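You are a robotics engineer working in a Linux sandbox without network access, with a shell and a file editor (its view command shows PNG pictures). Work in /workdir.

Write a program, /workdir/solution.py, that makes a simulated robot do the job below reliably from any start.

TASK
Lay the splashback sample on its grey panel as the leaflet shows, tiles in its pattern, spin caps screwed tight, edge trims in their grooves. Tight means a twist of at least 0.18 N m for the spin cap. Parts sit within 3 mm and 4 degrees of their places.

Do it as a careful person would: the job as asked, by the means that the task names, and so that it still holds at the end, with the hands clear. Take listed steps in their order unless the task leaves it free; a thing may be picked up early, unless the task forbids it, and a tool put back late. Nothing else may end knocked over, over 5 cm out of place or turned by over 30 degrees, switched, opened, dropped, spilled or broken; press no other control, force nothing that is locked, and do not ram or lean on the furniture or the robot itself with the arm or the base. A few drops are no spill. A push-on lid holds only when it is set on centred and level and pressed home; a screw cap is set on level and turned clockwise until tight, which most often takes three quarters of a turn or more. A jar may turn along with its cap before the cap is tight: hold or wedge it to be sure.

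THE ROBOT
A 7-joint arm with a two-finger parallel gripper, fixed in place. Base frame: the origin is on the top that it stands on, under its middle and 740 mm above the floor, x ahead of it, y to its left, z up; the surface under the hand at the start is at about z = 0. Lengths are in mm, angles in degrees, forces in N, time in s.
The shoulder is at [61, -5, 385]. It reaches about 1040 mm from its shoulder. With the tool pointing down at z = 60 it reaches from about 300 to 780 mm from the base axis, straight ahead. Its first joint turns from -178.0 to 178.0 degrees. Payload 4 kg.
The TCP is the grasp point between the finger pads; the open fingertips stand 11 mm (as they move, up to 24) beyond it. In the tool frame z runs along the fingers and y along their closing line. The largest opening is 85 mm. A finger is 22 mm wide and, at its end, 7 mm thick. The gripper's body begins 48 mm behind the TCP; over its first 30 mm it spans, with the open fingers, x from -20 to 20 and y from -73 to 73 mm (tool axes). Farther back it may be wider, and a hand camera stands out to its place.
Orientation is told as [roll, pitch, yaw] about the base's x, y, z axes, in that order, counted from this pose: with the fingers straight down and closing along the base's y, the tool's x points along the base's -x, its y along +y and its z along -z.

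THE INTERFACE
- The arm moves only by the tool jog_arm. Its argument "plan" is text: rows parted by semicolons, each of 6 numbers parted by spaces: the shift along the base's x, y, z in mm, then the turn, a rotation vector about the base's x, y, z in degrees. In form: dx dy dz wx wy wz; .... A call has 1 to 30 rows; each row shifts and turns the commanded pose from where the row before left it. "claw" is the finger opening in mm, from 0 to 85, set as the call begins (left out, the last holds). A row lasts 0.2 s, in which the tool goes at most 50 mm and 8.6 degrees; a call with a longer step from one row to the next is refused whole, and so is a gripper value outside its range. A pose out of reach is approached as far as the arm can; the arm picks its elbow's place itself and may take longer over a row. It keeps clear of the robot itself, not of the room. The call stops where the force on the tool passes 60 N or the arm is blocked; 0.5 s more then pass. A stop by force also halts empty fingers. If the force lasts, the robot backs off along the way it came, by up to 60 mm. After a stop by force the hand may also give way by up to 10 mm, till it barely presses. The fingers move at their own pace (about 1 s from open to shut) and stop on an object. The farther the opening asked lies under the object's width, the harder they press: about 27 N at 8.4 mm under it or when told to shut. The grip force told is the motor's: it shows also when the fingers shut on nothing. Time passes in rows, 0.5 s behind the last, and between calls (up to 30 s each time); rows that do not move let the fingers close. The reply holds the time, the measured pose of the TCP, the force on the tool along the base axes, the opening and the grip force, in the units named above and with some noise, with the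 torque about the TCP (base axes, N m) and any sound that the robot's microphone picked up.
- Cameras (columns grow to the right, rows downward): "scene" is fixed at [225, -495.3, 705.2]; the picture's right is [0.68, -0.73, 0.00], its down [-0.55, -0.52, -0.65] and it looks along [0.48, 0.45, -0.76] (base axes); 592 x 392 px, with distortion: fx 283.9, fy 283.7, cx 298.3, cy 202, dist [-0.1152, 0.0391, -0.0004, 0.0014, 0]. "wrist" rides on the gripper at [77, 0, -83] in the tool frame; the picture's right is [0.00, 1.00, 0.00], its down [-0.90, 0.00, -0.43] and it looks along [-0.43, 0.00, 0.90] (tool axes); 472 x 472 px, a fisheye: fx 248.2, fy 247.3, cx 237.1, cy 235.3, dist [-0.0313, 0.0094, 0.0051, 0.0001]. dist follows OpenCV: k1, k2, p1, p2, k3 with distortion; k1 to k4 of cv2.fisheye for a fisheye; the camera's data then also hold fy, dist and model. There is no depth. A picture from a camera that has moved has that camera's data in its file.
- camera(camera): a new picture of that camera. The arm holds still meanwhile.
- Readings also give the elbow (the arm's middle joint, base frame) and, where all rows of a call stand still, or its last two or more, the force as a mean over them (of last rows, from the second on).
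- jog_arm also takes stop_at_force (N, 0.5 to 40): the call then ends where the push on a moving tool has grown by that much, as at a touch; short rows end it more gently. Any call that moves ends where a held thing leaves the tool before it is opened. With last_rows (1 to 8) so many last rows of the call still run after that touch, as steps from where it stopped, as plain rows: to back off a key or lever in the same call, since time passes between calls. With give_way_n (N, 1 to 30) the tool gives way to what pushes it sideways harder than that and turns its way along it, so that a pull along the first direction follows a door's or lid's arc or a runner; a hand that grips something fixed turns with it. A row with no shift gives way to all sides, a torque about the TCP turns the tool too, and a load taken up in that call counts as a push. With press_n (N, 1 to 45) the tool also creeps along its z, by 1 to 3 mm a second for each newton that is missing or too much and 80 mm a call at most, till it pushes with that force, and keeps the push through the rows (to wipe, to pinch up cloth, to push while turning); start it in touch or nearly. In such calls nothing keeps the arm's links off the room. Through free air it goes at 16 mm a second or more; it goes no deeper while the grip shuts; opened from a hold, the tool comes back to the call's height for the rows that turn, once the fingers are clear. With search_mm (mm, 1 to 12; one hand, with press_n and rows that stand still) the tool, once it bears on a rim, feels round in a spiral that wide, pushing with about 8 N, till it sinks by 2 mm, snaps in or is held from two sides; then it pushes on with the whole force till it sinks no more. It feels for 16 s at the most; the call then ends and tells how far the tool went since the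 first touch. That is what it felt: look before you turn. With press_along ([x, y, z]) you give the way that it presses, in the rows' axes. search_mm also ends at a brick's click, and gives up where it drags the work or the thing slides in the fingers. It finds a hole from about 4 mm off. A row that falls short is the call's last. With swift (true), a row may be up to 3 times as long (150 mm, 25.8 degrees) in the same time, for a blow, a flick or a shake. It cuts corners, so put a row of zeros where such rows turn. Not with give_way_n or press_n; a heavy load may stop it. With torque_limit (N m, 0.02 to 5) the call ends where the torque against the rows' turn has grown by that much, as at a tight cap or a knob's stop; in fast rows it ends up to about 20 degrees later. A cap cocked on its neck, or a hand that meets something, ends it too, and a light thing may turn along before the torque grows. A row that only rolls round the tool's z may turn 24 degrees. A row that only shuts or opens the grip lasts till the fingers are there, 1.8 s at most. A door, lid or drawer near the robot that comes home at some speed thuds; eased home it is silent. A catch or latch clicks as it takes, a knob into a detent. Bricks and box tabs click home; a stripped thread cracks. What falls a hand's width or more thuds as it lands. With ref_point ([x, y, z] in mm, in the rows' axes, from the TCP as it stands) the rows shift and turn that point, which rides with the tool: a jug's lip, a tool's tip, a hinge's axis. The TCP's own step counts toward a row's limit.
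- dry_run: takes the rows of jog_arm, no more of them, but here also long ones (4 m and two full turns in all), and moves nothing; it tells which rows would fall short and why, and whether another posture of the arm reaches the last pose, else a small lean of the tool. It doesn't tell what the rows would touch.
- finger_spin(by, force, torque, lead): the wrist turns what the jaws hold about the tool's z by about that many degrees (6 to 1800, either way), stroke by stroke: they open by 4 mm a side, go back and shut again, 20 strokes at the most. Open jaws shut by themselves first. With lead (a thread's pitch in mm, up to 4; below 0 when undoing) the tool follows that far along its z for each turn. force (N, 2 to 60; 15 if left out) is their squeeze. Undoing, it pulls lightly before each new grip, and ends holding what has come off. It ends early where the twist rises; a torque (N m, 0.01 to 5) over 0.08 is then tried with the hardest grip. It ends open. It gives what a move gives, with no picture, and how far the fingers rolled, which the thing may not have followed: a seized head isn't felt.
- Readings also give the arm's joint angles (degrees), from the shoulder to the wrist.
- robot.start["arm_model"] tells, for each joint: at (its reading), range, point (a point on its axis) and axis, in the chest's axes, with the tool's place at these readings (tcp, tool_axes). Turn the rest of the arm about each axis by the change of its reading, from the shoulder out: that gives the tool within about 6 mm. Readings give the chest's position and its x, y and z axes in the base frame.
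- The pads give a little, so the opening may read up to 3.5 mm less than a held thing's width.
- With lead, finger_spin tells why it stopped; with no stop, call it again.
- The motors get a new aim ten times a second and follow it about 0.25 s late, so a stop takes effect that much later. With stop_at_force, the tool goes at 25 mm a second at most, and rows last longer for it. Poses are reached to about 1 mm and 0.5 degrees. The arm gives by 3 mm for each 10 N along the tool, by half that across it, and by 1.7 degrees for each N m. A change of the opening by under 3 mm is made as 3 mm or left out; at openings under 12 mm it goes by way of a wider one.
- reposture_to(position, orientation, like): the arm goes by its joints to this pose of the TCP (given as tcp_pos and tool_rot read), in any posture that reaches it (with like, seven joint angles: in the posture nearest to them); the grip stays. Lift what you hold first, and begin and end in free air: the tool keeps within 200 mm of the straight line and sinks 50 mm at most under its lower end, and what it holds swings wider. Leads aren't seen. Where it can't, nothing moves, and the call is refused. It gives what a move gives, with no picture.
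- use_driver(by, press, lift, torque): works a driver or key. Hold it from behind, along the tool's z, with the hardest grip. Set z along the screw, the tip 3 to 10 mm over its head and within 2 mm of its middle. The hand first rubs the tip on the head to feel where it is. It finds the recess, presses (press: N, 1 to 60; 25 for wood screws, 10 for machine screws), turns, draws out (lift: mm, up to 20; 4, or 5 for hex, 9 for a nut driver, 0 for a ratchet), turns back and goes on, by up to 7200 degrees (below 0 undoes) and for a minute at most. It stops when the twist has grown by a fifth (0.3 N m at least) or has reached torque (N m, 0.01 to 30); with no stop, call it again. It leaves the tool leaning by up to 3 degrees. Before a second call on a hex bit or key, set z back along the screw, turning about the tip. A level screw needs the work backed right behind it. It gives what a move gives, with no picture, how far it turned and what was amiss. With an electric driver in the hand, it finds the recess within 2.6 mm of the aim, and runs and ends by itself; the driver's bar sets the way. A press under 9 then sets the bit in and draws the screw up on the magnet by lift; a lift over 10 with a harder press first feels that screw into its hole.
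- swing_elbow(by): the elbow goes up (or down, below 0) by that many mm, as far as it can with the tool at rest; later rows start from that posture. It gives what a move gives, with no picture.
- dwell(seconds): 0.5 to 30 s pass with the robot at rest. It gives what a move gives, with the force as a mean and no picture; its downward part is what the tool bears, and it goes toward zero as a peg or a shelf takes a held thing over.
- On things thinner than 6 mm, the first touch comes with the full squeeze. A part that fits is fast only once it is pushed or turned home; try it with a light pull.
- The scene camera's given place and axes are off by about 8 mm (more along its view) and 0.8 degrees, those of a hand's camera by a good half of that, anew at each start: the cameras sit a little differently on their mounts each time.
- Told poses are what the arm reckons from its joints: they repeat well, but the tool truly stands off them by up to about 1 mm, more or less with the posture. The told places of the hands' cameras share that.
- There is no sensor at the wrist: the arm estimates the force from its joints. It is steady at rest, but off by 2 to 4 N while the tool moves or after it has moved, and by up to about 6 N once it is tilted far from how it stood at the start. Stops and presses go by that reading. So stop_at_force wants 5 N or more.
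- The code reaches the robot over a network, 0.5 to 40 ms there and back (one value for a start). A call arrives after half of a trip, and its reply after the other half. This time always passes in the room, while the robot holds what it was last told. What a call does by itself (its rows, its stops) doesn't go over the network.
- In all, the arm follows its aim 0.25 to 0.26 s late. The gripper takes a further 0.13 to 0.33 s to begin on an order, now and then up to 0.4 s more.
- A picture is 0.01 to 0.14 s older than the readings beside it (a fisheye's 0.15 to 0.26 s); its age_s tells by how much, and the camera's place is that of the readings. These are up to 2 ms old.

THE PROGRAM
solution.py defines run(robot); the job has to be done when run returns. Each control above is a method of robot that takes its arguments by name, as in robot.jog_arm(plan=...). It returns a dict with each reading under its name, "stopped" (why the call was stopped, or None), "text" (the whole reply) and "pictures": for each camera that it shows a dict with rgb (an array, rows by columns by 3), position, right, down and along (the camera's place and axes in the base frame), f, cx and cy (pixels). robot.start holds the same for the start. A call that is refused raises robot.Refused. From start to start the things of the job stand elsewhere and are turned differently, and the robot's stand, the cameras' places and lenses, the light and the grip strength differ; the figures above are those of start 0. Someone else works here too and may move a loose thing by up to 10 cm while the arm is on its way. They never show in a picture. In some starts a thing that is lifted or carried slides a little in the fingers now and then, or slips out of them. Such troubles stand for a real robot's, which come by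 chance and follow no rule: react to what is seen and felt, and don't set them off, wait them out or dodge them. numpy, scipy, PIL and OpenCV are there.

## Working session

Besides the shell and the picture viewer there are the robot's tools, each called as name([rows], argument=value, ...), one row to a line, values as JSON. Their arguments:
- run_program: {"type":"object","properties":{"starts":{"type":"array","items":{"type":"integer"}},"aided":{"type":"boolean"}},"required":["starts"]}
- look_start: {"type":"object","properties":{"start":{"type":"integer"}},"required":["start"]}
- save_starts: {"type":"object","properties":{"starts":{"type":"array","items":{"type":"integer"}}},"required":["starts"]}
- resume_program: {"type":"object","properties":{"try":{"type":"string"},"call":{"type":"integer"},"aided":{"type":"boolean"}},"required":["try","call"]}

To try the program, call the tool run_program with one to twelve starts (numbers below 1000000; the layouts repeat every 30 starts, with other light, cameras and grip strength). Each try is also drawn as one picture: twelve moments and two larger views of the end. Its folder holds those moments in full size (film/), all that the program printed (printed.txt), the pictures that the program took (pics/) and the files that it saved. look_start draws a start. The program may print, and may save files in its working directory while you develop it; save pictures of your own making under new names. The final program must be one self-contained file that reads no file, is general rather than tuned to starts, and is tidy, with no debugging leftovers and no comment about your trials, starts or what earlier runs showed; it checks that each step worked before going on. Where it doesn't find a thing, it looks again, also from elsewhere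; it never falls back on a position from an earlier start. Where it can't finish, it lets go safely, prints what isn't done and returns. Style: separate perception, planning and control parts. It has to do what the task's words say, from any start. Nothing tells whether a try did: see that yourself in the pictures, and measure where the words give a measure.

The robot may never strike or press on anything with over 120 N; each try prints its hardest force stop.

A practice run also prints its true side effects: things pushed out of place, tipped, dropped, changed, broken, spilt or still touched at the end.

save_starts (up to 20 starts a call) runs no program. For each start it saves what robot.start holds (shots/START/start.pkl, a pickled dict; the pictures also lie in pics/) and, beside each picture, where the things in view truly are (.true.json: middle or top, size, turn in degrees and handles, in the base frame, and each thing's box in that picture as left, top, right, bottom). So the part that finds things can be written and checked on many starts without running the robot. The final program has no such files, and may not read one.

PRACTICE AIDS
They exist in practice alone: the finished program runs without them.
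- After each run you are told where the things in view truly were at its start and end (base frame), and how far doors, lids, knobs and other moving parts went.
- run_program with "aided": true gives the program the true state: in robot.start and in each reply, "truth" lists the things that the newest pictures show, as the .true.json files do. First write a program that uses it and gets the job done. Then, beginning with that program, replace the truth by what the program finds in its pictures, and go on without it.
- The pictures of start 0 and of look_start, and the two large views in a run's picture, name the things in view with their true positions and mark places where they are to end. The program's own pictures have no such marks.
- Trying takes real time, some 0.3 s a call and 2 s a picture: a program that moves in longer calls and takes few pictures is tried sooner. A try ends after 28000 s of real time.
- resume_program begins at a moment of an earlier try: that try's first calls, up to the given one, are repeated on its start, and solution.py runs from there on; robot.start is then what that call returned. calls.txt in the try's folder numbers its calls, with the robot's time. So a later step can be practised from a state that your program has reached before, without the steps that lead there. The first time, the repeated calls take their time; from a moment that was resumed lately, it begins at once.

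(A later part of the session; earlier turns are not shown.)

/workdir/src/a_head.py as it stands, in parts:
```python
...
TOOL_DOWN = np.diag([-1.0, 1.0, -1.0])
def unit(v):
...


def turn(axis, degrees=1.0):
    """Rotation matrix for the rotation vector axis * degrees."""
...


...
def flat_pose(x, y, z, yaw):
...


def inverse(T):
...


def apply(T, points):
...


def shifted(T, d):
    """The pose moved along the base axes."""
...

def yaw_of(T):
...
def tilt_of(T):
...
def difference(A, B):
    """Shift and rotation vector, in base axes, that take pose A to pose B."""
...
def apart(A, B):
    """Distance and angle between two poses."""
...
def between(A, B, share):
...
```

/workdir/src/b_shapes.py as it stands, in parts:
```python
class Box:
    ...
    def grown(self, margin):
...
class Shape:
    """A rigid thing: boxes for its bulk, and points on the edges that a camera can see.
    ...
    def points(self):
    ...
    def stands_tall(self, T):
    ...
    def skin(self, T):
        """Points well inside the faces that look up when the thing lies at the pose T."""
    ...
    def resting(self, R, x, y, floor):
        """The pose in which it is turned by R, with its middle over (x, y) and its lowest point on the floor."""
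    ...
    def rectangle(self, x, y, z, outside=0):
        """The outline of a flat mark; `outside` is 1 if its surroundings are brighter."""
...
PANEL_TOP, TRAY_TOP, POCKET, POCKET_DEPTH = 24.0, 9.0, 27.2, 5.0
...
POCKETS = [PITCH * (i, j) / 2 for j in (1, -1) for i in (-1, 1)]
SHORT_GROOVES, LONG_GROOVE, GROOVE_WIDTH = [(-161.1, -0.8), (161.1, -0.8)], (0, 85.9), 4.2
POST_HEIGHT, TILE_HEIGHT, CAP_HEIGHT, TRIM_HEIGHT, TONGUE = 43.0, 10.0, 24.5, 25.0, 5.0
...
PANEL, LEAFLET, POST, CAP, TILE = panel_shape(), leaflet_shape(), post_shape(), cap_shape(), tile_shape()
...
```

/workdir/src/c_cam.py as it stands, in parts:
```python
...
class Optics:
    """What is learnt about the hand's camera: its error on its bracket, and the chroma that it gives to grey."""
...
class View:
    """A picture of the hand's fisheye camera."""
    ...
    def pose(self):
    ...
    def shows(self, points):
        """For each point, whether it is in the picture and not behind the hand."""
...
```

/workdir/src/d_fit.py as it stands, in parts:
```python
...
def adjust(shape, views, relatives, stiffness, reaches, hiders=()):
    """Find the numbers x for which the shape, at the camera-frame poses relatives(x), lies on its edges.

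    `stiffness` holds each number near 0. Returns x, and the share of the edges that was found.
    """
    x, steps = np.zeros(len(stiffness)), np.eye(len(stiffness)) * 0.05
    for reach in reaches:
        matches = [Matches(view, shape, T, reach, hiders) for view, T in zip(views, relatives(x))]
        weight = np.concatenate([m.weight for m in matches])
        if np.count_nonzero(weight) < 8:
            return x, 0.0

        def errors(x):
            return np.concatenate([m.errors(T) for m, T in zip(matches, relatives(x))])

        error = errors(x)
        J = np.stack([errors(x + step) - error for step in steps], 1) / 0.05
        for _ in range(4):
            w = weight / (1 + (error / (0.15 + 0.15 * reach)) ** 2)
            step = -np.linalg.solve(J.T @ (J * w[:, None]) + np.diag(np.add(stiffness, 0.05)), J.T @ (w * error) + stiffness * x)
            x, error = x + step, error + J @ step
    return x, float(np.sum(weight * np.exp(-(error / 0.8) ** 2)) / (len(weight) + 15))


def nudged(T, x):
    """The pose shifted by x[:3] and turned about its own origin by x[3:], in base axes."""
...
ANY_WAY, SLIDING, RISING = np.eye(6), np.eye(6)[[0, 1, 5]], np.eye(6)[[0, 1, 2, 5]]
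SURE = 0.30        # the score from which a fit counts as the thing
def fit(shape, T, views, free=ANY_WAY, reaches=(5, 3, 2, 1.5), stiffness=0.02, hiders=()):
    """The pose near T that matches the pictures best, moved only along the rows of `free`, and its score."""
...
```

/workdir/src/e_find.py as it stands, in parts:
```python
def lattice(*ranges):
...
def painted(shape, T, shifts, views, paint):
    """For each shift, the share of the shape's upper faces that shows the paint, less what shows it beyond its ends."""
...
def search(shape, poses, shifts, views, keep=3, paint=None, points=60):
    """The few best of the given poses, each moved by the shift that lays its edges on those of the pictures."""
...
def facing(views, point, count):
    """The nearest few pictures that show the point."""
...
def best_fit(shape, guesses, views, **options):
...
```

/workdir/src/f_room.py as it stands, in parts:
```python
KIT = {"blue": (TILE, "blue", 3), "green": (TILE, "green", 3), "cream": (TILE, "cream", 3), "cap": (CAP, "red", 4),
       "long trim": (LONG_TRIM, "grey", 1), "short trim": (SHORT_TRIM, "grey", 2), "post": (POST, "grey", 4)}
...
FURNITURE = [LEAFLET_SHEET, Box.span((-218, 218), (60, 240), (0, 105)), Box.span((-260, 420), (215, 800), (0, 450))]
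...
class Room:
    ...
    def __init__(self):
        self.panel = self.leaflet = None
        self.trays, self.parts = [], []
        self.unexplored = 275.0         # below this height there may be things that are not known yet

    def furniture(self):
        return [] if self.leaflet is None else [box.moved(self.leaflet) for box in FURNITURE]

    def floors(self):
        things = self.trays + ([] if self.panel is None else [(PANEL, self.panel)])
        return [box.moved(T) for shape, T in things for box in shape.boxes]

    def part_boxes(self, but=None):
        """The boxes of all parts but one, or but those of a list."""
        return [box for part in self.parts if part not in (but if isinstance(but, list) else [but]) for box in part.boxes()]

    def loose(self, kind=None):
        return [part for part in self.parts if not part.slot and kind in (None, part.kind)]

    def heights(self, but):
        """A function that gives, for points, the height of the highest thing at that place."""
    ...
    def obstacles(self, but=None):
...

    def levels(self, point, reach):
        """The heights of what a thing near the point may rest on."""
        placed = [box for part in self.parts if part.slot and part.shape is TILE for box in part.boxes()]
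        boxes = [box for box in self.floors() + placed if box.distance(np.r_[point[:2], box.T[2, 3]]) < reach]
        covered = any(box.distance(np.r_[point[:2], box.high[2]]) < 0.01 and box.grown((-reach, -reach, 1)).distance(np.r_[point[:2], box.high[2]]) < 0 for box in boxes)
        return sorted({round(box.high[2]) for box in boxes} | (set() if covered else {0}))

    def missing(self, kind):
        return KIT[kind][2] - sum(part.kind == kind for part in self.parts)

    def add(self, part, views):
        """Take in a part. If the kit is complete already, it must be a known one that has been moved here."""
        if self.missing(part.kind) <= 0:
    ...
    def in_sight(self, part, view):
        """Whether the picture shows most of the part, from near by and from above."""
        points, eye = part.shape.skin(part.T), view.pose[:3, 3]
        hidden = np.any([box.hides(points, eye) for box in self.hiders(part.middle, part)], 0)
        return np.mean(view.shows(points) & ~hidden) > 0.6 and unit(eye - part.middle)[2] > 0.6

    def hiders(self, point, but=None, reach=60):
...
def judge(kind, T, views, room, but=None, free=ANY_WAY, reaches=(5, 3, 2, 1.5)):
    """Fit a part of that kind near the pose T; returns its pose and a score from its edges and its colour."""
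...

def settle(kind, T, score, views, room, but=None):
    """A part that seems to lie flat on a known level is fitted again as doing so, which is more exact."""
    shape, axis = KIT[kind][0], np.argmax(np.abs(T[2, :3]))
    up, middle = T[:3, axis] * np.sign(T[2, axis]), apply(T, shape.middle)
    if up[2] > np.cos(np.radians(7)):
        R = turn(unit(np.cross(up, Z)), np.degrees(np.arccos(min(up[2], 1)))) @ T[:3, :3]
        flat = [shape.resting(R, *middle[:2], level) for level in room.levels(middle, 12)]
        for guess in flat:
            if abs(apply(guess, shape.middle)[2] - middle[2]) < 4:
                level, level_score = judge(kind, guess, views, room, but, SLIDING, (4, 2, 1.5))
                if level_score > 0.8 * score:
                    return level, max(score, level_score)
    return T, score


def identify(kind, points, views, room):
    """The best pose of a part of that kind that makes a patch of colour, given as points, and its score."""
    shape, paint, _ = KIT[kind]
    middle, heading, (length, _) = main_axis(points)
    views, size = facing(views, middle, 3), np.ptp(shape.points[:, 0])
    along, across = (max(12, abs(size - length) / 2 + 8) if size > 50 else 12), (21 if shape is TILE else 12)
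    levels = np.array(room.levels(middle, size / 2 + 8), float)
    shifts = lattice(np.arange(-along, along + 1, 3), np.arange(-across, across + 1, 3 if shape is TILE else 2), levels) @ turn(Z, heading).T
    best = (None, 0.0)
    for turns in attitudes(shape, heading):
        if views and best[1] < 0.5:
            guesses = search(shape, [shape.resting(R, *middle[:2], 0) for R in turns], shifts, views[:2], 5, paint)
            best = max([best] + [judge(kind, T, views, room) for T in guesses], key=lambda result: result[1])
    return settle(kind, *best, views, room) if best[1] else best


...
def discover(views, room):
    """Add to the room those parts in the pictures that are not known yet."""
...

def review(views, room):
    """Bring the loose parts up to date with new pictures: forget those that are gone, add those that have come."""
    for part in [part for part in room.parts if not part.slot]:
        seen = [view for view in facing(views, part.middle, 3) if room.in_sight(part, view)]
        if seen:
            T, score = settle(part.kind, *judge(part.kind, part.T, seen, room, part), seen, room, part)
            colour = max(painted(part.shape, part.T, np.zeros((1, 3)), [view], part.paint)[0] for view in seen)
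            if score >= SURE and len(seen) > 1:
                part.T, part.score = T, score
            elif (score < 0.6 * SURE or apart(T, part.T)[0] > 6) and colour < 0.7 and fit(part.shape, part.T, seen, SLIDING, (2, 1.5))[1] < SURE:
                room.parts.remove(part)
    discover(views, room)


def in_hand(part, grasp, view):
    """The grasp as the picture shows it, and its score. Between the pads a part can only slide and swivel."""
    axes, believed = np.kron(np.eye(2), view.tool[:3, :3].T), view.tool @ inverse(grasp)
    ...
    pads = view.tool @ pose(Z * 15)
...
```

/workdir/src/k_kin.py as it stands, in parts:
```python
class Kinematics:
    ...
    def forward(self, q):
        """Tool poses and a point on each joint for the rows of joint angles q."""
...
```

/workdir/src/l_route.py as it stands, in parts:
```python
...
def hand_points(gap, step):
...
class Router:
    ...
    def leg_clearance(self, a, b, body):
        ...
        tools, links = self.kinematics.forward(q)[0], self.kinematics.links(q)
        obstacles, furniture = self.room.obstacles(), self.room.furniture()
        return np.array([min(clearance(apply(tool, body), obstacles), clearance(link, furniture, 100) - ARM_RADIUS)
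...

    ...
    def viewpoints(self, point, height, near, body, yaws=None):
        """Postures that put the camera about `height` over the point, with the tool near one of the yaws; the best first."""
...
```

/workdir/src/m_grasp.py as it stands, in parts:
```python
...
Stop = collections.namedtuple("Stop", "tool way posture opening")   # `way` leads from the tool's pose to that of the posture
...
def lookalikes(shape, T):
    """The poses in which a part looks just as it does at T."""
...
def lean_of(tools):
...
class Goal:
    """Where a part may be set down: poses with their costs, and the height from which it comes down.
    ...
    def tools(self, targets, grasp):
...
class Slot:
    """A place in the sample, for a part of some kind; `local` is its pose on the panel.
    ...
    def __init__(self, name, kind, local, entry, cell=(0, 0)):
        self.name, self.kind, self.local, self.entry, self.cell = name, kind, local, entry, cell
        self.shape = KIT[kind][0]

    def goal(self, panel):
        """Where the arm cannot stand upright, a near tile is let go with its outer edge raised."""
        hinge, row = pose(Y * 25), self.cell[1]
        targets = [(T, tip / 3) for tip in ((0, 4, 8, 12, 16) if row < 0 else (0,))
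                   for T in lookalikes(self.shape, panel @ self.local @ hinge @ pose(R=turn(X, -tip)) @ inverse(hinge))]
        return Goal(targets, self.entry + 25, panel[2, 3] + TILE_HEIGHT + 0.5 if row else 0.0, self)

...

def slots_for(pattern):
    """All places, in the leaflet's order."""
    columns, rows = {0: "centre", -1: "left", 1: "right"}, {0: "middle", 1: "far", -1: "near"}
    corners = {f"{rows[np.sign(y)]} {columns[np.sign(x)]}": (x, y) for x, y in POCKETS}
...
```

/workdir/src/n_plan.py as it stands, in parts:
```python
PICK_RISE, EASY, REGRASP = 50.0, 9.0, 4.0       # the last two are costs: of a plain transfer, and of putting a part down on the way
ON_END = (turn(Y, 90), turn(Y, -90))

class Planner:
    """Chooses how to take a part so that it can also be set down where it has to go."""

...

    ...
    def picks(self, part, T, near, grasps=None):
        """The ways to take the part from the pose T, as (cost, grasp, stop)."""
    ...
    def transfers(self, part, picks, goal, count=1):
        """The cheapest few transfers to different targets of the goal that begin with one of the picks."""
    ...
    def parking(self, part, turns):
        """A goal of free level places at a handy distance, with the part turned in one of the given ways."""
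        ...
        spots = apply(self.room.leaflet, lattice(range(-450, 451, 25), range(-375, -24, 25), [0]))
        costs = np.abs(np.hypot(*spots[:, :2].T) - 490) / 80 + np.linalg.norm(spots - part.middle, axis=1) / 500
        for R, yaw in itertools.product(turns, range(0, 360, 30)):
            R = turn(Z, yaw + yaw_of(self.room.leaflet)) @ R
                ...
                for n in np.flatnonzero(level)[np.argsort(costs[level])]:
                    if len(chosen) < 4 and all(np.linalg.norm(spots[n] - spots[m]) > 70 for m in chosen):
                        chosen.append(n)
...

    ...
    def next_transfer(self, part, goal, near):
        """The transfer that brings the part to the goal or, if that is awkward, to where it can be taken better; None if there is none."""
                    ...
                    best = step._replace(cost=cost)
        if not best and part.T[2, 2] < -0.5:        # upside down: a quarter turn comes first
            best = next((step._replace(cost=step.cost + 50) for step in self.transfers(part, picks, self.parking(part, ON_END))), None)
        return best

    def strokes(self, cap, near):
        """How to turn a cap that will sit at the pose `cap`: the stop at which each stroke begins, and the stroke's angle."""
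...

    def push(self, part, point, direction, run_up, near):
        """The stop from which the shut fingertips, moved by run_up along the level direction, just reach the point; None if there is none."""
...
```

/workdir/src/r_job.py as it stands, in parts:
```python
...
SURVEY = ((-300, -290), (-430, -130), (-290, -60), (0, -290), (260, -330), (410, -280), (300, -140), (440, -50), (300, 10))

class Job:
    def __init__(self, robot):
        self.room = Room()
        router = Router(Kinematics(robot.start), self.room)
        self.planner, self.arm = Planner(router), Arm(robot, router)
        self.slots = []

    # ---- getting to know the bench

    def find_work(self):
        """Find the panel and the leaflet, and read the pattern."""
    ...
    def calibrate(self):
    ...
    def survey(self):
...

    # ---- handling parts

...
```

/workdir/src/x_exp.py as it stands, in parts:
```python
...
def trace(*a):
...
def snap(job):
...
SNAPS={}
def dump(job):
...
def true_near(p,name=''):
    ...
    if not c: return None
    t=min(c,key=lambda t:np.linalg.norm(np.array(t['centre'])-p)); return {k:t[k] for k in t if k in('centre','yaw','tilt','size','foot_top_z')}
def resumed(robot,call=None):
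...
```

```bash
cd /workdir && python3 - <<'E'
p='/workdir/src/n_plan.py'; s=open(p).read()
s=s.replace("""        costs = np.abs(np.hypot(*spots[:, :2].T) - 490) / 80 + np.linalg.norm(spots - part.middle, axis=1) / 500
""","""        handy, count = (570, 7) if shape.stands_tall(pose(R=turns[0])) else (480, 4)
        costs = np.abs(np.hypot(*spots[:, :2].T) - handy) / 80 + np.linalg.norm(spots - part.middle, axis=1) / 500
""").replace("len(chosen) < 4 and","len(chosen) < count and")
open(p,'w').write(s)

p='/workdir/src/f_room.py'; s=open(p).read()
s=s.replace('''        self.unexplored = 275.0         # below this height there may be things that are not known yet
''','''        self.unexplored = 275.0         # below this height there may be things that are not known yet

    def move_panel(self, T):
        for part in self.parts:
            if part.slot:
                part.T = T @ inverse(self.panel) @ part.T
        self.panel = T

    def sample(self):
        """The shape of the panel with the tiles that are laid on it."""
        shape, placed = Shape("sample", PANEL.boxes), [part for part in self.parts if part.slot]
        shape.hiders = [box.moved(part.slot.local) for part in placed for box in part.shape.hiders or part.shape.boxes[:1]]
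        shape.step, shape.edges, shape.rounded = 8.0, PANEL.edges, PANEL.rounded
        for x, y in (part.slot.local[:2, 3] for part in placed if part.shape is TILE):
            shape.rectangle((x - 49.7, x + 49.7), (y - 24.7, y + 24.7), TILE_HEIGHT)
        return shape
''')
s=s.replace('''    def furniture(self):
        return [] if self.leaflet is None else [box.moved(self.leaflet) for box in FURNITURE]
''','''    def furniture(self):
        return [] if self.leaflet is None else [box.moved(self.leaflet) for box in FURNITURE]

    def tall_things(self):
        return self.furniture() + [box for box in self.part_boxes() if box.high[2] > 120]
''')
a=s.index("    def levels(self"); b=s.index("    def missing(self")
s=s[:a]+'''    def levels(self, point, reach):
        """The heights of what a thing near the point may rest on."""
        tiles = [box for part in self.parts if part.shape is TILE and tilt_of(part.T) < 2 for box in part.boxes() if box.high[2] < point[2] + 2]
        boxes = [box for box in self.floors() + tiles if box.distance(np.r_[point[:2], box.T[2, 3]]) < reach]
        covered = any(box.grown((-reach, -reach, 1)).distance(np.r_[point[:2], box.high[2]]) < 0 for box in boxes)
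        sunk = np.linalg.norm(np.array(POCKETS + SHORT_GROOVES + [LONG_GROOVE]) - apply(inverse(self.panel), point)[:2], axis=1).min() < 8
        return sorted({round(box.high[2]) for box in boxes} | (set() if covered else {0}) | ({PANEL_TOP - POCKET_DEPTH} if sunk else set()))

    def on_panel(self, part):
        return np.all(np.abs(apply(inverse(self.panel) @ part.T, part.shape.points))[:, :2] < PANEL.boxes[0].half[:2], 1).any()

'''+s[b:]
s=s.replace('''        points, eye = part.shape.skin(part.T), view.pose[:3, 3]
        hidden''','''        points, eye = part.shape.skin(part.T), view.pose[:3, 3]
        if part.shape.stands_tall(part.T):
            return np.mean(view.shows(apply(part.T, part.shape.points))) > 0.3 and np.linalg.norm(eye - part.middle) < 300
        hidden''').replace("np.mean(view.shows(points) & ~hidden) > 0.6 and unit(eye - part.middle)[2] > 0.6","np.mean(view.shows(points) & ~hidden) > 0.5 and unit(eye - part.middle)[2] > 0.5")
a=s.index("def settle("); b=s.index("def identify(")
s=s[:a]+'''def settle(kind, T, score, views, room, but=None):
    """A part that seems to lie flat on a known level is fitted again as doing so, which is more exact."""
    shape, axis = KIT[kind][0], np.argmax(np.abs(T[2, :3]))
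    up, middle = T[:3, axis] * np.sign(T[2, axis]), apply(T, shape.middle)
    slope = np.degrees(np.arccos(min(up[2], 1)))
    if slope < (25 if "trim" in kind else 7):
        flat = [shape.resting(turn(unit(np.cross(up, Z)), slope) @ T[:3, :3], *middle[:2], level) for level in room.levels(middle, 12)]
        fits = [judge(kind, guess, views, room, but, SLIDING, (4, 2, 1.5)) for guess in flat if abs(apply(guess, shape.middle)[2] - middle[2]) < 7]
        level, level_score = max(fits, key=lambda result: result[1], default=(T, 0))
        if level_score > (0.9 if shape is TILE else 0.8) * score:
            T, score = level, max(score, level_score)
    if shape is CAP and 10 < tilt_of(T) < 170:      # it has no front: its y is taken to be level
        side = unit(np.cross(Z, T[:3, 2]))
        T = pose(T[:3, 3], np.c_[np.cross(side, T[:3, 2]), side, T[:3, 2]])
    return T, score


'''+s[b:]
a=s.index("def review("); b=s.index("def in_hand(")
s=s[:a]+'''def track(part, views, room):
    """Bring a part's pose up to date; returns False if the pictures show that it is no longer there."""
    seen = [view for view in facing(views, part.middle, 4) if room.in_sight(part, view)][:3]
    if not seen:
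        return True
    if part.shape.stands_tall(part.T):
        T, score = fit(part.shape, part.T, seen, SLIDING, stiffness=np.array([0.3, 0.3, 3]))
        part.T = T if score >= SURE and apart(T, part.T)[0] < 4 else part.T
        return score >= 0.5 * SURE
    T, score = settle(part.kind, *judge(part.kind, part.T, seen, room, part), seen, room, part)
    if score >= SURE and (len(seen) > 1 or score > 1.5 * fit(part.shape, part.T, seen, SLIDING, (1.5,), 50)[1]):
        part.T, part.score = T, score
        return True
    colour = max(painted(part.shape, part.T, np.zeros((1, 3)), [view], part.paint)[0] for view in seen)
    return fit(part.shape, part.T, seen, SLIDING, (2, 1.5))[1] >= 0.8 * SURE or (colour > 0.8 and part.paint != "grey")


def review(views, room):
    """Bring the loose parts up to date with new pictures: forget those that are gone, add those that have come."""
    for part in room.loose():
        if not track(part, views, room):
            room.parts.remove(part)
    discover(views, room)


def track_panel(views, room, hiders=()):
    """The panel's pose as the pictures show it close to where it was, and the score."""
    hiders = list(hiders) + [box for part in room.loose() if room.on_panel(part) for box in part.boxes()]
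    rough, score = fit(room.sample(), room.panel, views, SLIDING, (6, 3, 2), hiders=hiders)
    placed = [box.moved(rough @ inverse(room.panel)) for part in room.parts if part.slot for box in part.boxes()]
    return fit(PANEL, rough, views, RISING, (2, 1.5), np.array([0.5, 0.5, 3, 2]), hiders + placed)[0], score


def refind_panel(views, room):
    """The panel's pose if it may have been moved by up to a hand's width, and the score."""
    shape, poses = room.sample(), [room.panel @ flat_pose(0, 0, 0, yaw) for yaw in np.arange(-36, 37, 1.5)]
    guesses = search(shape, poses, lattice(range(-120, 121, 4), range(-120, 121, 4), [0]), views, 4, points=100)
    return best_fit(shape, [room.panel] + guesses, views, free=SLIDING)


'''+s[b:]
open(p,'w').write(s)
for p in ('/workdir/src/l_route.py','/workdir/src/n_plan.py'):
    s=open(p).read()
    s=s.replace("self.room.obstacles(), self.room.furniture()","self.room.obstacles(), self.room.tall_things()")
    open(p,'w').write(s)
p='/workdir/src/d_fit.py'; s=open(p).read()
s=s.replace("weight = np.concatenate([m.weight for m in matches])","weight = np.concatenate([m.weight for m in matches] + [[]])")
open(p,'w').write(s)
E
cat > src/p_arm.py <<'E'


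# ========================================================================= control

class Trouble(Exception):
    """A step did not go as planned."""


class Arm:
    """The robot's controls. `aim` is the commanded pose, to which the rows of a jog add.

    `part` is what the hand holds and `grasp` how; every move checks that it is still there.
    """

    def __init__(self, robot, router):
        self.robot, self.router, self.state = robot, router, robot.start
        self.aim, self.optics = self.tool, Optics()
        self.part = self.grasp = None

    @property
    def tool(self):
        return pose(self.state["tcp_pos"], Rotation.from_euler("xyz", self.state["tool_rot"], degrees=True).as_matrix() @ TOOL_DOWN)

    @property
    def joints(self):
        return np.array(self.state["joint angles"], float)

    @property
    def gap(self):
        return float(np.clip(self.state["finger_gap"], 0, 85))

    @property
    def body(self):
        """Points on the hand and on what it holds, in the tool frame."""
        hand = hand_points(round(self.gap), 11.0)
        return np.r_[hand, apply(inverse(self.grasp.H), self.part.shape.points[::3])] if self.part else hand

    def command(self, name, **arguments):
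        """Run a control; returns why it was stopped, or None."""
        self.state = getattr(self.robot, name)(**arguments)
        if self.state["stopped"]:
            self.aim = self.tool
        if self.part and self.gap < self.grasp.width - 4:
            self.part = None
            raise Trouble("the part slipped out of the fingers")
        return self.state["stopped"]

    def follow(self, poses, step=20.0, turn_step=6.0, **options):
        """Move through the poses in straight lines, by at most so much a row; returns why it was stopped, or None."""
        rows = []
        for a, b in zip([self.aim] + poses, poses):
            distance, angle = apart(a, b)
            count = int(max(distance / step, angle / turn_step) + 0.999) or 1
            rows += [(difference(a, b) / count, between(a, b, (k + 1) / count)) for k in range(count)]
        for first in range(0, len(rows), 30):
            batch = rows[first:first + 30]
            self.aim = batch[-1][1]
            stopped = self.command("jog_arm", plan=";".join(" ".join("%.3f" % v for v in row) for row, _ in batch), **options)
            if stopped:
                return stopped
        return None

    def move(self, *poses, step=15.0):
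        if self.follow(list(poses), step):
            raise Trouble("the hand was stopped")

    def home_in(self, T):
        """Come down to the pose T, always by the same way, so that the joints' lag can be made up for."""
        aim = T
        for _ in range(4):
            self.move(nudged(aim, np.array([2, 2, 7, 0, 0, 1.0])), shifted(aim, Z * 5), aim, step=4.0)
            error = difference(self.tool, T)
            if np.linalg.norm(error[:2]) < 0.25 and abs(error[5]) < 0.15:
                return
            aim = nudged(aim, error)

    def feel(self, way, force=7.0, step=3.0):
        """Move along the way; returns whether the tool met something. A stop counts if a second push gets no farther."""
        end, stopped_at = shifted(self.aim, way), None
        while self.follow([end], step, stop_at_force=force):
            if stopped_at is not None and apart(stopped_at, self.tool)[0] < 2:
                return True
            stopped_at = self.tool
        return False

    def wiggle_in(self, width):
        """Press down and feel round in a spiral till the held part sinks; then take the pressure off."""
        self.command("jog_arm", plan="0 0 0 0 0 0;0 0 0 0 0 0", press_n=12.0, search_mm=width, press_along=[0, 0, -1])
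        self.aim = self.tool

    def grip(self, gap):
        self.follow([self.aim], claw=float(np.clip(gap, 0, 85)))

    def let_go(self, gap):
        self.part = None
        self.grip(gap)

    def travel(self, postures):
        """Go by the joints to the first of the postures to which there is a clear way."""
        for goal in itertools.islice(postures, 5):
            route = self.router.route(self.joints, goal, self.body)
            try:
                for q in route or []:
                    self.aim = self.router.kinematics.forward(q[None])[0][0]
                    angles = Rotation.from_matrix(self.aim[:3, :3] @ TOOL_DOWN).as_euler("xyz", degrees=True)
                    if self.command("reposture_to", position=self.aim[:3, 3].tolist(), orientation=angles.tolist(), like=q.tolist()):
                        raise Trouble("the arm was stopped on its way")
            except self.robot.Refused:
                self.aim = self.tool
                continue
            if route is not None:
                return
        raise Trouble("there is no clear way")

    def look(self):
        self.command("dwell", seconds=0.5)
        return View(self.robot.camera(camera="wrist")["pictures"]["wrist"], self.tool, round(self.gap), self.optics)

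    def look_at(self, point, height, yaws=None):
        self.travel(self.router.viewpoints(np.array(point, float), height, self.joints, self.body, yaws))
        return self.look()
E
python3 - <<'E'
s=open('/workdir/src/r_job.py').read()
a=s.index("    # ---- handling parts")
s=s[:a]+'''    def look_around(self, point, height=210.0):
        """Two pictures of the point, from different sides."""
        first = self.arm.look_at(point + Z * 10, height)
        side = unit(np.cross(Z, point)) * 45
        return [first, self.arm.look_at(point + side * np.sign(side @ (point - first.pose[:3, 3]) + 1e-6), height - 30, [yaw_of(first.tool) + d for d in (90, 270)])]

    def inspect(self):
        """Look at the sample: find the panel if it has been moved, and take note of the parts that are no longer in their places."""
        room = self.room
        views = [self.arm.look_at(apply(room.panel, (x, 0, 0)), 215) for x in (-70, 70, 0)]
        panel, score = track_panel(views, room)
        if score < SURE:
            panel, score = refind_panel(views, room)
            if score < SURE:
                raise Trouble("the panel is not in sight")
        room.move_panel(shifted(panel, Z * (PANEL_TOP - panel[2, 3])))
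        for part in [part for part in room.parts if part.slot and part.kind != "cap"]:
            if not track(part, views, room):
                trace("GONE", part.slot.name)
                room.parts.remove(part)
            elif not part.slot.holds(part.T, room.panel, 1.4):
                trace("OUT", part.slot.name, part.slot.offset(part.T, room.panel))
                part.slot = None
        review(views, room)

    def find(self, kind):
        """Make sure that a loose part of the kind is known, looking farther and farther from where the hand is."""
        room, here = self.room, self.arm.tool[:3, 3] * (1, 1, 0)
        stations = sorted(apply(room.leaflet, [(x, y, 0) for x, y in SURVEY + FARTHER]), key=lambda point: np.linalg.norm(point - here))
        for point in stations:
            if room.missing(kind) <= 0 or room.loose(kind):
                return
            review(self.look_around(point, 250), room)

    # ---- taking and putting down

    def pick(self, plan):
        """Take the part, after a close look at it; returns the plan as it stands after that look."""
        arm, room, planner, part = self.arm, self.room, self.planner, plan.part
        arm.grip(85)
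        views = [] if part.shape.stands_tall(part.T) else [arm.look_at(part.middle, 180, [yaw_of(plan.pick.tool) + 180 + d for d in (45, -45)])]
        for _ in range(3):
            arm.travel([plan.pick.posture])
            views.append(arm.look())
            before = part.T
            if not (track(part, views[-1:], room) and track(part, views, room)):
                room.parts.remove(part)
                raise Trouble(f"the {part.shape.name} is no longer where it was")
            trace("pick", part.kind, part.middle, tilt_of(part.T), part.score, difference(before, part.T), true_near(part.middle, part.kind.split()[-1]))
            same = planner.transfers(part, planner.picks(part, part.T, arm.joints, [plan.grasp]), plan.goal)
            plan = next(iter(same or planner.transfers(part, planner.picks(part, part.T, arm.joints), plan.goal)), None)
            if not plan:
                raise Trouble(f"the {part.shape.name} cannot be taken as planned")
            if np.abs(plan.pick.posture - arm.joints).max() < 12:
                break
        arm.grip(plan.pick.opening)
        arm.move(shifted(plan.pick.tool, plan.pick.way))
        arm.feel(-plan.pick.way, 9.0, 5.0)
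        if apart(arm.tool, plan.pick.tool)[0] > 3.5:
            raise Trouble(f"the fingers met something on their way to the {part.shape.name}")
        arm.grip(0)
        if abs(arm.gap - plan.grasp.width) > 2.5:
            raise Trouble(f"the fingers did not shut on the {part.shape.name}")
        room.parts.remove(part)
        arm.part, arm.grasp = part, plan.grasp
        arm.move(shifted(arm.aim, Z * 12), shifted(arm.aim, plan.pick.way + Z * 5), step=8.0)
        return plan

    def sight(self):
        """Look at the held part; returns the picture and whether the part has moved in the fingers."""
        arm, view = self.arm, self.arm.look()
        H, score = in_hand(arm.part, arm.grasp.H, view)
        distance, angle = apart(inverse(H), inverse(arm.grasp.H))
        trace("sight", score, difference(inverse(arm.grasp.H), inverse(H)))
        if score > 0.7 * SURE:
            arm.grasp = arm.grasp._replace(H=H)
        arm.part.T = view.tool @ inverse(arm.grasp.H)
        return view, score > 0.7 * SURE and (distance > 5 or angle > 4)

    def carry(self, goal):
        """Bring the held part to the start of its way down to the goal; returns that transfer and a picture from there."""
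        arm = self.arm
        self.sight()
        for _ in range(3):
            here = Stop(arm.tool, None, arm.joints, arm.gap)
            plans = self.planner.transfers(arm.part, [(0, arm.grasp, here)], goal, 3)
            if not plans:
                break
            arm.travel(plan.place.posture for plan in plans)
            view, moved = self.sight()
            if not moved:
                return min(plans, key=lambda plan: np.abs(plan.place.posture - arm.joints).max()), view
        raise Trouble(f"the {arm.part.shape.name} cannot be put down as it is held")

    def release(self, stop):
        """Let go of the held part where it is and draw back; returns the part."""
        arm, part = self.arm, self.arm.part
        part.T = arm.tool @ inverse(arm.grasp.H)
        self.room.parts.append(part)
        arm.let_go(stop.opening)
        arm.move(shifted(arm.aim, stop.way), step=8.0)
        arm.grip(85)
        return part

    def put_down(self, goal):
        """Set the held part on a free place."""
        arm = self.arm
        plan, _ = self.carry(goal)
        tool = plan.target @ arm.grasp.H
        arm.move(shifted(tool, Z * 20))
        self.sight()
        arm.home_in(shifted(plan.target @ arm.grasp.H, Z * 6))
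        arm.feel(-Z * 9, 6.0, 2.0)
        part = self.release(plan.place)
        part.T = shifted(plan.target, (part.T - plan.target)[:3, 3] * (1, 1, 0))
        trace("put down", part.kind, part.middle, true_near(part.middle))

    # ---- fitting parts into the sample

    def aim_at(self, slot, view):
        """The panel's pose as the picture shows it. Part and panel are measured in one picture, so that the camera's errors cancel."""
        panel, score = track_panel([view], self.room, [box.grown(1.5) for box in self.arm.part.boxes()])
        trace("panel", score, difference(self.room.panel, panel))
        if score < 0.7 * SURE:
            raise Trouble("the panel is no longer where it was")
        self.room.move_panel(shifted(panel, Z * (PANEL_TOP - panel[2, 3])))
        return self.room.panel

    def insert(self, slot):
        """Fit the held part into its place, and let go of it."""
        arm, room = self.arm, self.room
        plan, view = self.carry(slot.goal(room.panel))
        local = inverse(room.panel) @ plan.target
        self.aim_at(slot, view)
        for x, y, yaw in slot.tries:
            arm.move(shifted(room.panel @ slot.aside @ local @ arm.grasp.H, Z * (slot.entry + 9)))
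            view, moved = self.sight()
            target = self.aim_at(slot, view) @ local
            trace("truth", true_near(arm.part.middle, slot.name.split()[-1]), arm.part.middle)
            seat = plan.goal.tools(target, arm.grasp)
            off = np.r_[room.panel[:3, :2] @ (x, y), slot.entry + 3, 0, 0, yaw]
            arm.home_in(nudged(target, off) @ arm.grasp.H)
            arm.feel(Z * (seat[2, 3] - arm.tool[2, 3] - (0 if slot.cell[1] else 2.5)))
            if slot.shape not in (TILE, CAP):
                arm.wiggle_in(3.0 if slot.shape is POST else 2.0)
            height = arm.tool[2, 3] - seat[2, 3]
            _, moved = self.sight()
            trace("inserted", height, moved, difference(arm.tool, seat))
            if height < slot.slack and not (moved and slot.shape is TILE):
                self.check(self.release(plan.place), slot)
                return
            arm.move(shifted(arm.aim, Z * (slot.entry + 9 - height)), step=6.0)
        raise Trouble(f"the {slot.name} does not go in")

    def check(self, part, slot):
        """Look at a part that has just been let go of in the sample."""
        arm, room = self.arm, self.room
        if slot.kind != "cap":
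            part.T = min(lookalikes(part.shape, room.panel @ slot.local), key=lambda T: apart(T, part.T)[1])
        views = [arm.look(), arm.look_at(part.middle + unit(np.cross(Z, arm.tool[:3, 0])) * 40, 150, [yaw_of(arm.tool) + d for d in (90, 270)])]
        panel, score = track_panel(views, room)
        if score > SURE:
            room.move_panel(shifted(panel, Z * (PANEL_TOP - panel[2, 3])))
        if not track(part, views, room):
            room.parts.remove(part)
            raise Trouble(f"the {slot.name} is not in its place")
        trace("RESULT", slot.name, part.score, slot.offset(part.T, room.panel), part.middle, true_near(part.middle, slot.name.split()[-1]))

    def nudge(self, part, slot):
        """Push a tile that stands out on an open side toward its posts; returns whether it did."""
        arm, room = self.arm, self.room
        place = room.panel @ slot.local
        for axis in np.flatnonzero(slot.cell):
            out, side = np.eye(3)[axis] * slot.cell[axis], np.eye(3)[1 - axis]
            half = TILE.boxes[0].half
            offset = slot.offset(part.T, room.panel)
            corners = apply(nudged(np.eye(4), offset), [out * half + s * side * half for s in (-1, 1)]) @ out - half[axis]
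            if corners.max() > (1.8 if axis == 1 and slot.cell[1] < 0 else 0.9):
                along = np.clip(corners[1] - corners[0], -1, 1) * 0.45 * half[1 - axis]
                direction, run_up = -place[:3, :3] @ out, corners.max() + 5
                stop = self.planner.push(part, apply(place, out * (half[axis] - 0.3) + side * along + Z * 2.5), direction, run_up, arm.joints)
                trace("nudge", axis, corners, stop and lean_of(stop.tool))
                if stop:
                    arm.grip(0)
                    arm.travel([stop.posture])
                    arm.move(shifted(stop.tool, Z * 20))
                    arm.home_in(stop.tool)
                    arm.feel(direction * run_up, 8.0, 1.5)
                    arm.move(stop.tool, shifted(stop.tool, stop.way), step=8.0)
                    arm.grip(85)
                    self.check(part, slot)
                    return True
        return False

    def cap_height(self, part, slot):
        """How high the cap stands above the tiles, by a picture; its pose is brought up to date."""
        view, seat = self.arm.look(), pose(np.r_[part.T[:2, 3], PANEL_TOP + TILE_HEIGHT])
        guesses = search(CAP, [seat], lattice((-1.5, 0, 1.5), (-1.5, 0, 1.5), np.arange(-2, slot.entry + 3)), [view], 1, "red")
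        T, score = best_fit(CAP, guesses, [view], free=np.eye(6)[:3], stiffness=np.array([1, 1, 0.02]))
        trace("cap", score, T[:3, 3] - seat[:3, 3])
        if score < 0.7 * SURE:
            raise Trouble("the cap is not on its post")
        part.T = T
        return T[2, 3] - seat[2, 3]

    def tighten(self, part, slot):
        """Turn the cap clockwise, stroke by stroke, till it is down on the tiles and resists."""
        arm = self.arm
        seat = pose(np.r_[part.T[:2, 3], PANEL_TOP + TILE_HEIGHT])
        stop, sweep = self.planner.strokes(seat, arm.joints)
        if not stop:
            raise Trouble("the cap is out of reach for turning")
        arm.grip(stop.opening + 8)
        arm.travel([stop.posture])
        arm.move(shifted(stop.tool, Z * 12))
        arm.home_in(stop.tool)
        start, height, stuck = arm.aim, self.cap_height(part, slot), 0
        centre = part.T[:3, 3] + (start - stop.tool)[:3, 3]
        start = shifted(start, (part.T - seat)[:3, 3] * (1, 1, 0))

        def along(angle):
            return flat_pose(*(centre - Z * THREAD * angle / 360), -angle) @ inverse(pose(centre)) @ start

        arm.move(start)
        for stroke in range(1, 7 * 360 // sweep):
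            arm.grip(0)
            if abs(arm.gap - CAP_WIDTH) > 2.5:
                raise Trouble("the fingers did not shut on the cap")
            resisted = arm.follow([along(a) for a in np.arange(4, sweep + 1, 4)], torque_limit=TWIST)
            turned = float(np.clip(-difference(start, arm.aim)[5], 0, sweep))
            trace("stroke", turned, arm.state["torque"])
            arm.grip(stop.opening)
            arm.move(*[along(a) for a in np.linspace(turned, 0, int(turned / 8) + 2)[1:]])
            if resisted or stroke * sweep % 360 == 0:
                before, height = height, self.cap_height(part, slot)
                stuck = stuck + 1 if before - height < 0.7 else 0
                if (resisted and height < 2) or stuck > 2:
                    break
        arm.grip(stop.opening + 8)
        arm.move(shifted(arm.aim, stop.way))
        if height > 2.5:
            raise Trouble("the cap does not go down")

    # ---- the job, step by step

    def advance(self, slot):
        """Take one step toward filling the slot."""
        room, planner, near = self.room, self.planner, self.arm.joints
        for part in room.loose(slot.kind):
            if slot.within_reach(part.T, room.panel):
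                if slot.kind == "cap":
                    self.tighten(part, slot)
                for _ in range(4 if slot.shape is TILE else 0):
                    if not self.nudge(part, slot):
                        break
                if slot.holds(part.T, room.panel):
                    part.slot = slot
                    return
        self.find(slot.kind)
        goal, plan = slot.goal(room.panel), None
        for part in filter(room.on_panel, room.loose()):
            away = planner.transfers(part, planner.picks(part, part.T, near), planner.parking(part, [part.T[:3, :3]]))
            plan = plan or (planner.next_transfer(part, goal, near) if part.kind == slot.kind else None) or next(iter(away), None)
        plan = plan or planner.choose(room.loose(slot.kind), goal, near)
        if not plan:
            raise Trouble(f"no {slot.shape.name} was found that can be taken")
        trace("plan", plan.cost, "slot" if plan.goal.slot else "park", lean_of(plan.pick.tool), lean_of(plan.place.tool), plan.grasp.width)
        self.taken_from = plan = self.pick(plan)
        if plan.goal.slot:
            self.insert(slot)
        else:
            self.put_down(plan.goal)

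    def free_hand(self):
        """Put down what is held, or else open the fingers, and draw the hand up."""
        arm = self.arm
        if arm.part:
            arm.move(shifted(arm.aim, Z * 30))
            turns = [np.eye(3)] + list(ON_END) + [turn(X, 90), turn(X, -90), turn(X, 180)]
            goals = (self.planner.parking(arm.part, [R]) for R in turns)
            here = [(0, arm.grasp, Stop(arm.tool, None, arm.joints, arm.gap))]
            self.put_down(next((goal for goal in goals if self.planner.transfers(arm.part, here, goal)), Goal([(self.taken_from, 0)], PICK_RISE)))
        arm.grip(min(85, arm.gap + 10))
        arm.follow([shifted(arm.aim, Z * max(0, 110 - arm.tool[2, 3]))], 10.0)
        arm.grip(85)

    def recover(self):
        """After some trouble: free the hand, and see how things now lie around it."""
        point = self.arm.tool[:3, 3] * (1, 1, 0)
        self.free_hand()
        review(self.look_around(point), self.room)
        if PANEL.boxes[0].moved(self.room.panel).distance(point) < 80:
            self.inspect()

    def open_slots(self):
        return [slot for slot in self.slots if not any(part.slot is slot for part in self.room.parts)]

    def work(self):
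        self.find_work()
        self.calibrate()
        self.survey()
        self.assemble()

    def assemble(self):
        steps, troubled, inspected = collections.Counter(), False, False
        while self.open_slots() or not inspected:
            slot = next(iter(self.open_slots()), None)
            steps[slot] += 1
            if steps[slot] > PATIENCE:
                raise Trouble("too many tries")
            mark(self, slot)
            try:
                if troubled:
                    troubled = False
                    self.recover()
                elif not slot or (slot.kind == "cap" and slot.name.startswith("far left") and steps[slot] == 1):
                    self.inspect()
                    inspected = not slot
                else:
                    self.advance(slot)
            except Trouble as trouble:
                print(f"{slot.name if slot else 'last look'}: {trouble}")
                trace("TROUBLE", trouble)
                troubled = True
'''
s=s.replace("self.taken_from = plan = self.pick(plan)","plan = self.pick(plan)").replace("        room.parts.remove(part)\n        arm.part, arm.grasp = part, plan.grasp","        room.parts.remove(part)\n        arm.part, arm.grasp, self.taken_from = part, plan.grasp, part.T")
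s=s.replace("        self.slots = []\n","        self.slots, self.taken_from = [], None\n")
s=s.replace("\n\n\nclass Job:","""
FARTHER = ((-430, -300), (-330, 60), (-120, -150), (120, -150), (130, -320), (540, -170), (300, -440), (-330, -440), (420, 100), (-480, 30))
THREAD, CAP_WIDTH, TWIST = 3.0, 27.3, 0.26      # the cap's pitch and width, and the torque in N m at which its last stroke ends
PATIENCE = 16                                   # steps for one place


class Job:""")
open('/workdir/src/r_job.py','w').write(s)

p='/workdir/src/m_grasp.py'; s=open(p).read()
s=s.replace('''        self.shape = KIT[kind][0]

    def goal''','''        self.shape = KIT[kind][0]
        # A trim hides its groove, so it is sighted from beside it. A cap is in when it rests on its thread.
        self.aside = pose(unit(local[:3, 3] * (1, 1, 0)).round() * 14 * ("trim" in kind))
        self.slack = 22.0 if kind == "cap" else 2.7
        self.tries = [(0, 0, 0), (0, 0, 0.3), (0, 0, -0.3), (0, 0, 0)] if "trim" in kind else \\
            [(0.3 * cell[0], 0.3 * cell[1], 0)] + [(x, y, 0) for x, y in ((0, 0), (0.8, 0), (-0.8, 0), (0, 0.8), (0, -0.8))]

    def goal''')
s=s.replace('''

def slots_for''','''
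    def holds(self, T, panel, lenience=1.0):
        """Whether a part at the pose T sits well in this place."""
        d = self.offset(T, panel)
        return np.linalg.norm(d[:3]) < 2.6 * lenience and np.linalg.norm(d[3:5 if self.shape is CAP else 6]) < 3.5 * lenience

    def within_reach(self, T, panel):
        """Whether a part at the pose T gets into this place without being lifted: a cap by turning, a tile by pushing."""
        d = self.offset(T, panel)
        if self.shape is CAP:
            return np.hypot(*d[:2]) < 3.5 and d[2] < self.slack and np.hypot(*d[3:5]) < 12
        if self.shape is TILE:
            return np.hypot(*d[:2]) < 14 and abs(d[2]) < 1.5 and np.hypot(*d[3:5]) < 2 and abs(d[5]) < 12
        return self.holds(T, panel)


def slots_for''')
open(p,'w').write(s)
p='/workdir/src/n_plan.py'; s=open(p).read()
s=s.replace('''    def strokes(self''','''    def choose(self, parts, goal, near):
        """The next transfer of the one of the parts that is the easiest to bring to the goal; None if there is none."""
        direct = [plan for part in parts for plan in [self.direct(part, part.T, goal, near)] if plan]
        best = min(direct, key=lambda plan: plan.cost, default=None)
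        plans = (self.next_transfer(part, goal, near) for part in ([best.part] if best else parts))
        return next(filter(None, plans), None)

    def strokes(self''')
s=s.replace('''        if not best and part.T[2, 2] < -0.5:        # upside down: a quarter turn comes first
            best = next((step._replace(cost=step.cost + 50) for step in self.transfers(part, picks, self.parking(part, ON_END))), None)
        return best
''','''        halfway = [ON_END] if part.T[2, 2] < -0.5 else []       # upside down: a quarter turn comes first
        for turns in halfway + [[resting_turn(part.T)]]:        # or it is just brought into the open
            best = best or next(iter(self.transfers(part, picks, self.parking(part, turns))), None)
        return best
''')
s=s.replace('''class Planner:''','''def resting_turn(T):
    """The turn nearest to that of T in which one of the part's axes is upright."""
    axis = np.argmax(np.abs(T[2, :3]))
    up = T[:3, axis] * np.sign(T[2, axis])
    return turn(unit(np.cross(up, Z)), np.degrees(np.arccos(min(up[2], 1)))) @ T[:3, :3]


class Planner:''')
open(p,'w').write(s)
s=open('/workdir/src/r_job.py').read().replace("planner.parking(part, [part.T[:3, :3]])","planner.parking(part, [resting_turn(part.T)])"); open('/workdir/src/r_job.py','w').write(s)
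E
cat >> src/x_exp.py <<'E'
def mark(job,slot):
    name=slot.name if slot else 'end'; TAG[0]=name; SNAPS.setdefault(name,snap(job)); SNAPS[NCALL[0]]=snap(job); trace('=====',name,NCALL[0])
def main(robot,job=None):
    try:
        if job: job.assemble()
        else:
            job=Job(robot); TAG[0]='high'; job.find_work(); TAG[0]='cal'; job.calibrate(); TAG[0]='survey'; job.survey(); job.assemble()
        print('DONE')
    except Exception: traceback.print_exc(file=OUT); print(traceback.format_exc()[-200:])
    dump(job)
E
sed -i 's/^def true_near(p,name=.*/def true_near(p,name=""):\n    name="tile" if name in COLOURS else name/' src/x_exp.py
sed -i "s/return {k:t\[k\] for k in t if k in('centre','yaw','tilt','size','foot_top_z')}/return 'T%s y%d t%d'%(t['centre'],t['yaw'],t['tilt']) if np.linalg.norm(np.array(t['centre'])-p)<60 else None/" src/x_exp.py
echo 'def run(robot): main(robot)' > e5.py; ./mk.sh e5.py
python3 tp.py 1 26 27 2>&1 | cut -c1-200
```

```text
1 near right tile  c 14.6 w 50 tilt 2>4 lean 32 32 72 60 3.6s
   strokes (8, array([ 59.,  41.,  49., 140., -57.,  29., -81.])) 90 0.8s
   strokes (8, array([ 50.,  33.,   0., 136.,  11.,  18.,  14.])) 60 0.8s
   strokes (16, array([  49.,   36.,   26.,  140.,  -24.,   24., -137.])) 60 0.7s
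1 long trim NONE [(array([ 454., -359.,    6.]), 90)] 1.7s
1 left trim PARK [277. 513.  87.] c 23.3 w 25.0 tilt 90>90 lean 44 46 47 41 2.4s
26 near right post PARK [ 421. -253.   13.] c 5.2 w 14 tilt 98>90 lean 24 32 36 30 1.3s
26 near right post PARK [ 408. -236.    0.] c 9.1 w 14 tilt 90>0 lean 32 58 36 30 0.9s
26 near right tile NONE [] 0.0s
26 far right cap PARK [ 391. -218.    0.] c 8.6 w 27.3 tilt 90>0 lean 30 60 49 43 3.3s
26 long trim PARK [ 482. -319.  150.] c 21.9 w 25.0 tilt 90>90 lean 32 58 32 41 3.0s
27 long trim PARK [ 499. -300.  150.] c 21.1 w 25.0 tilt 90>90 lean 20 70 37 41 2.7s
```

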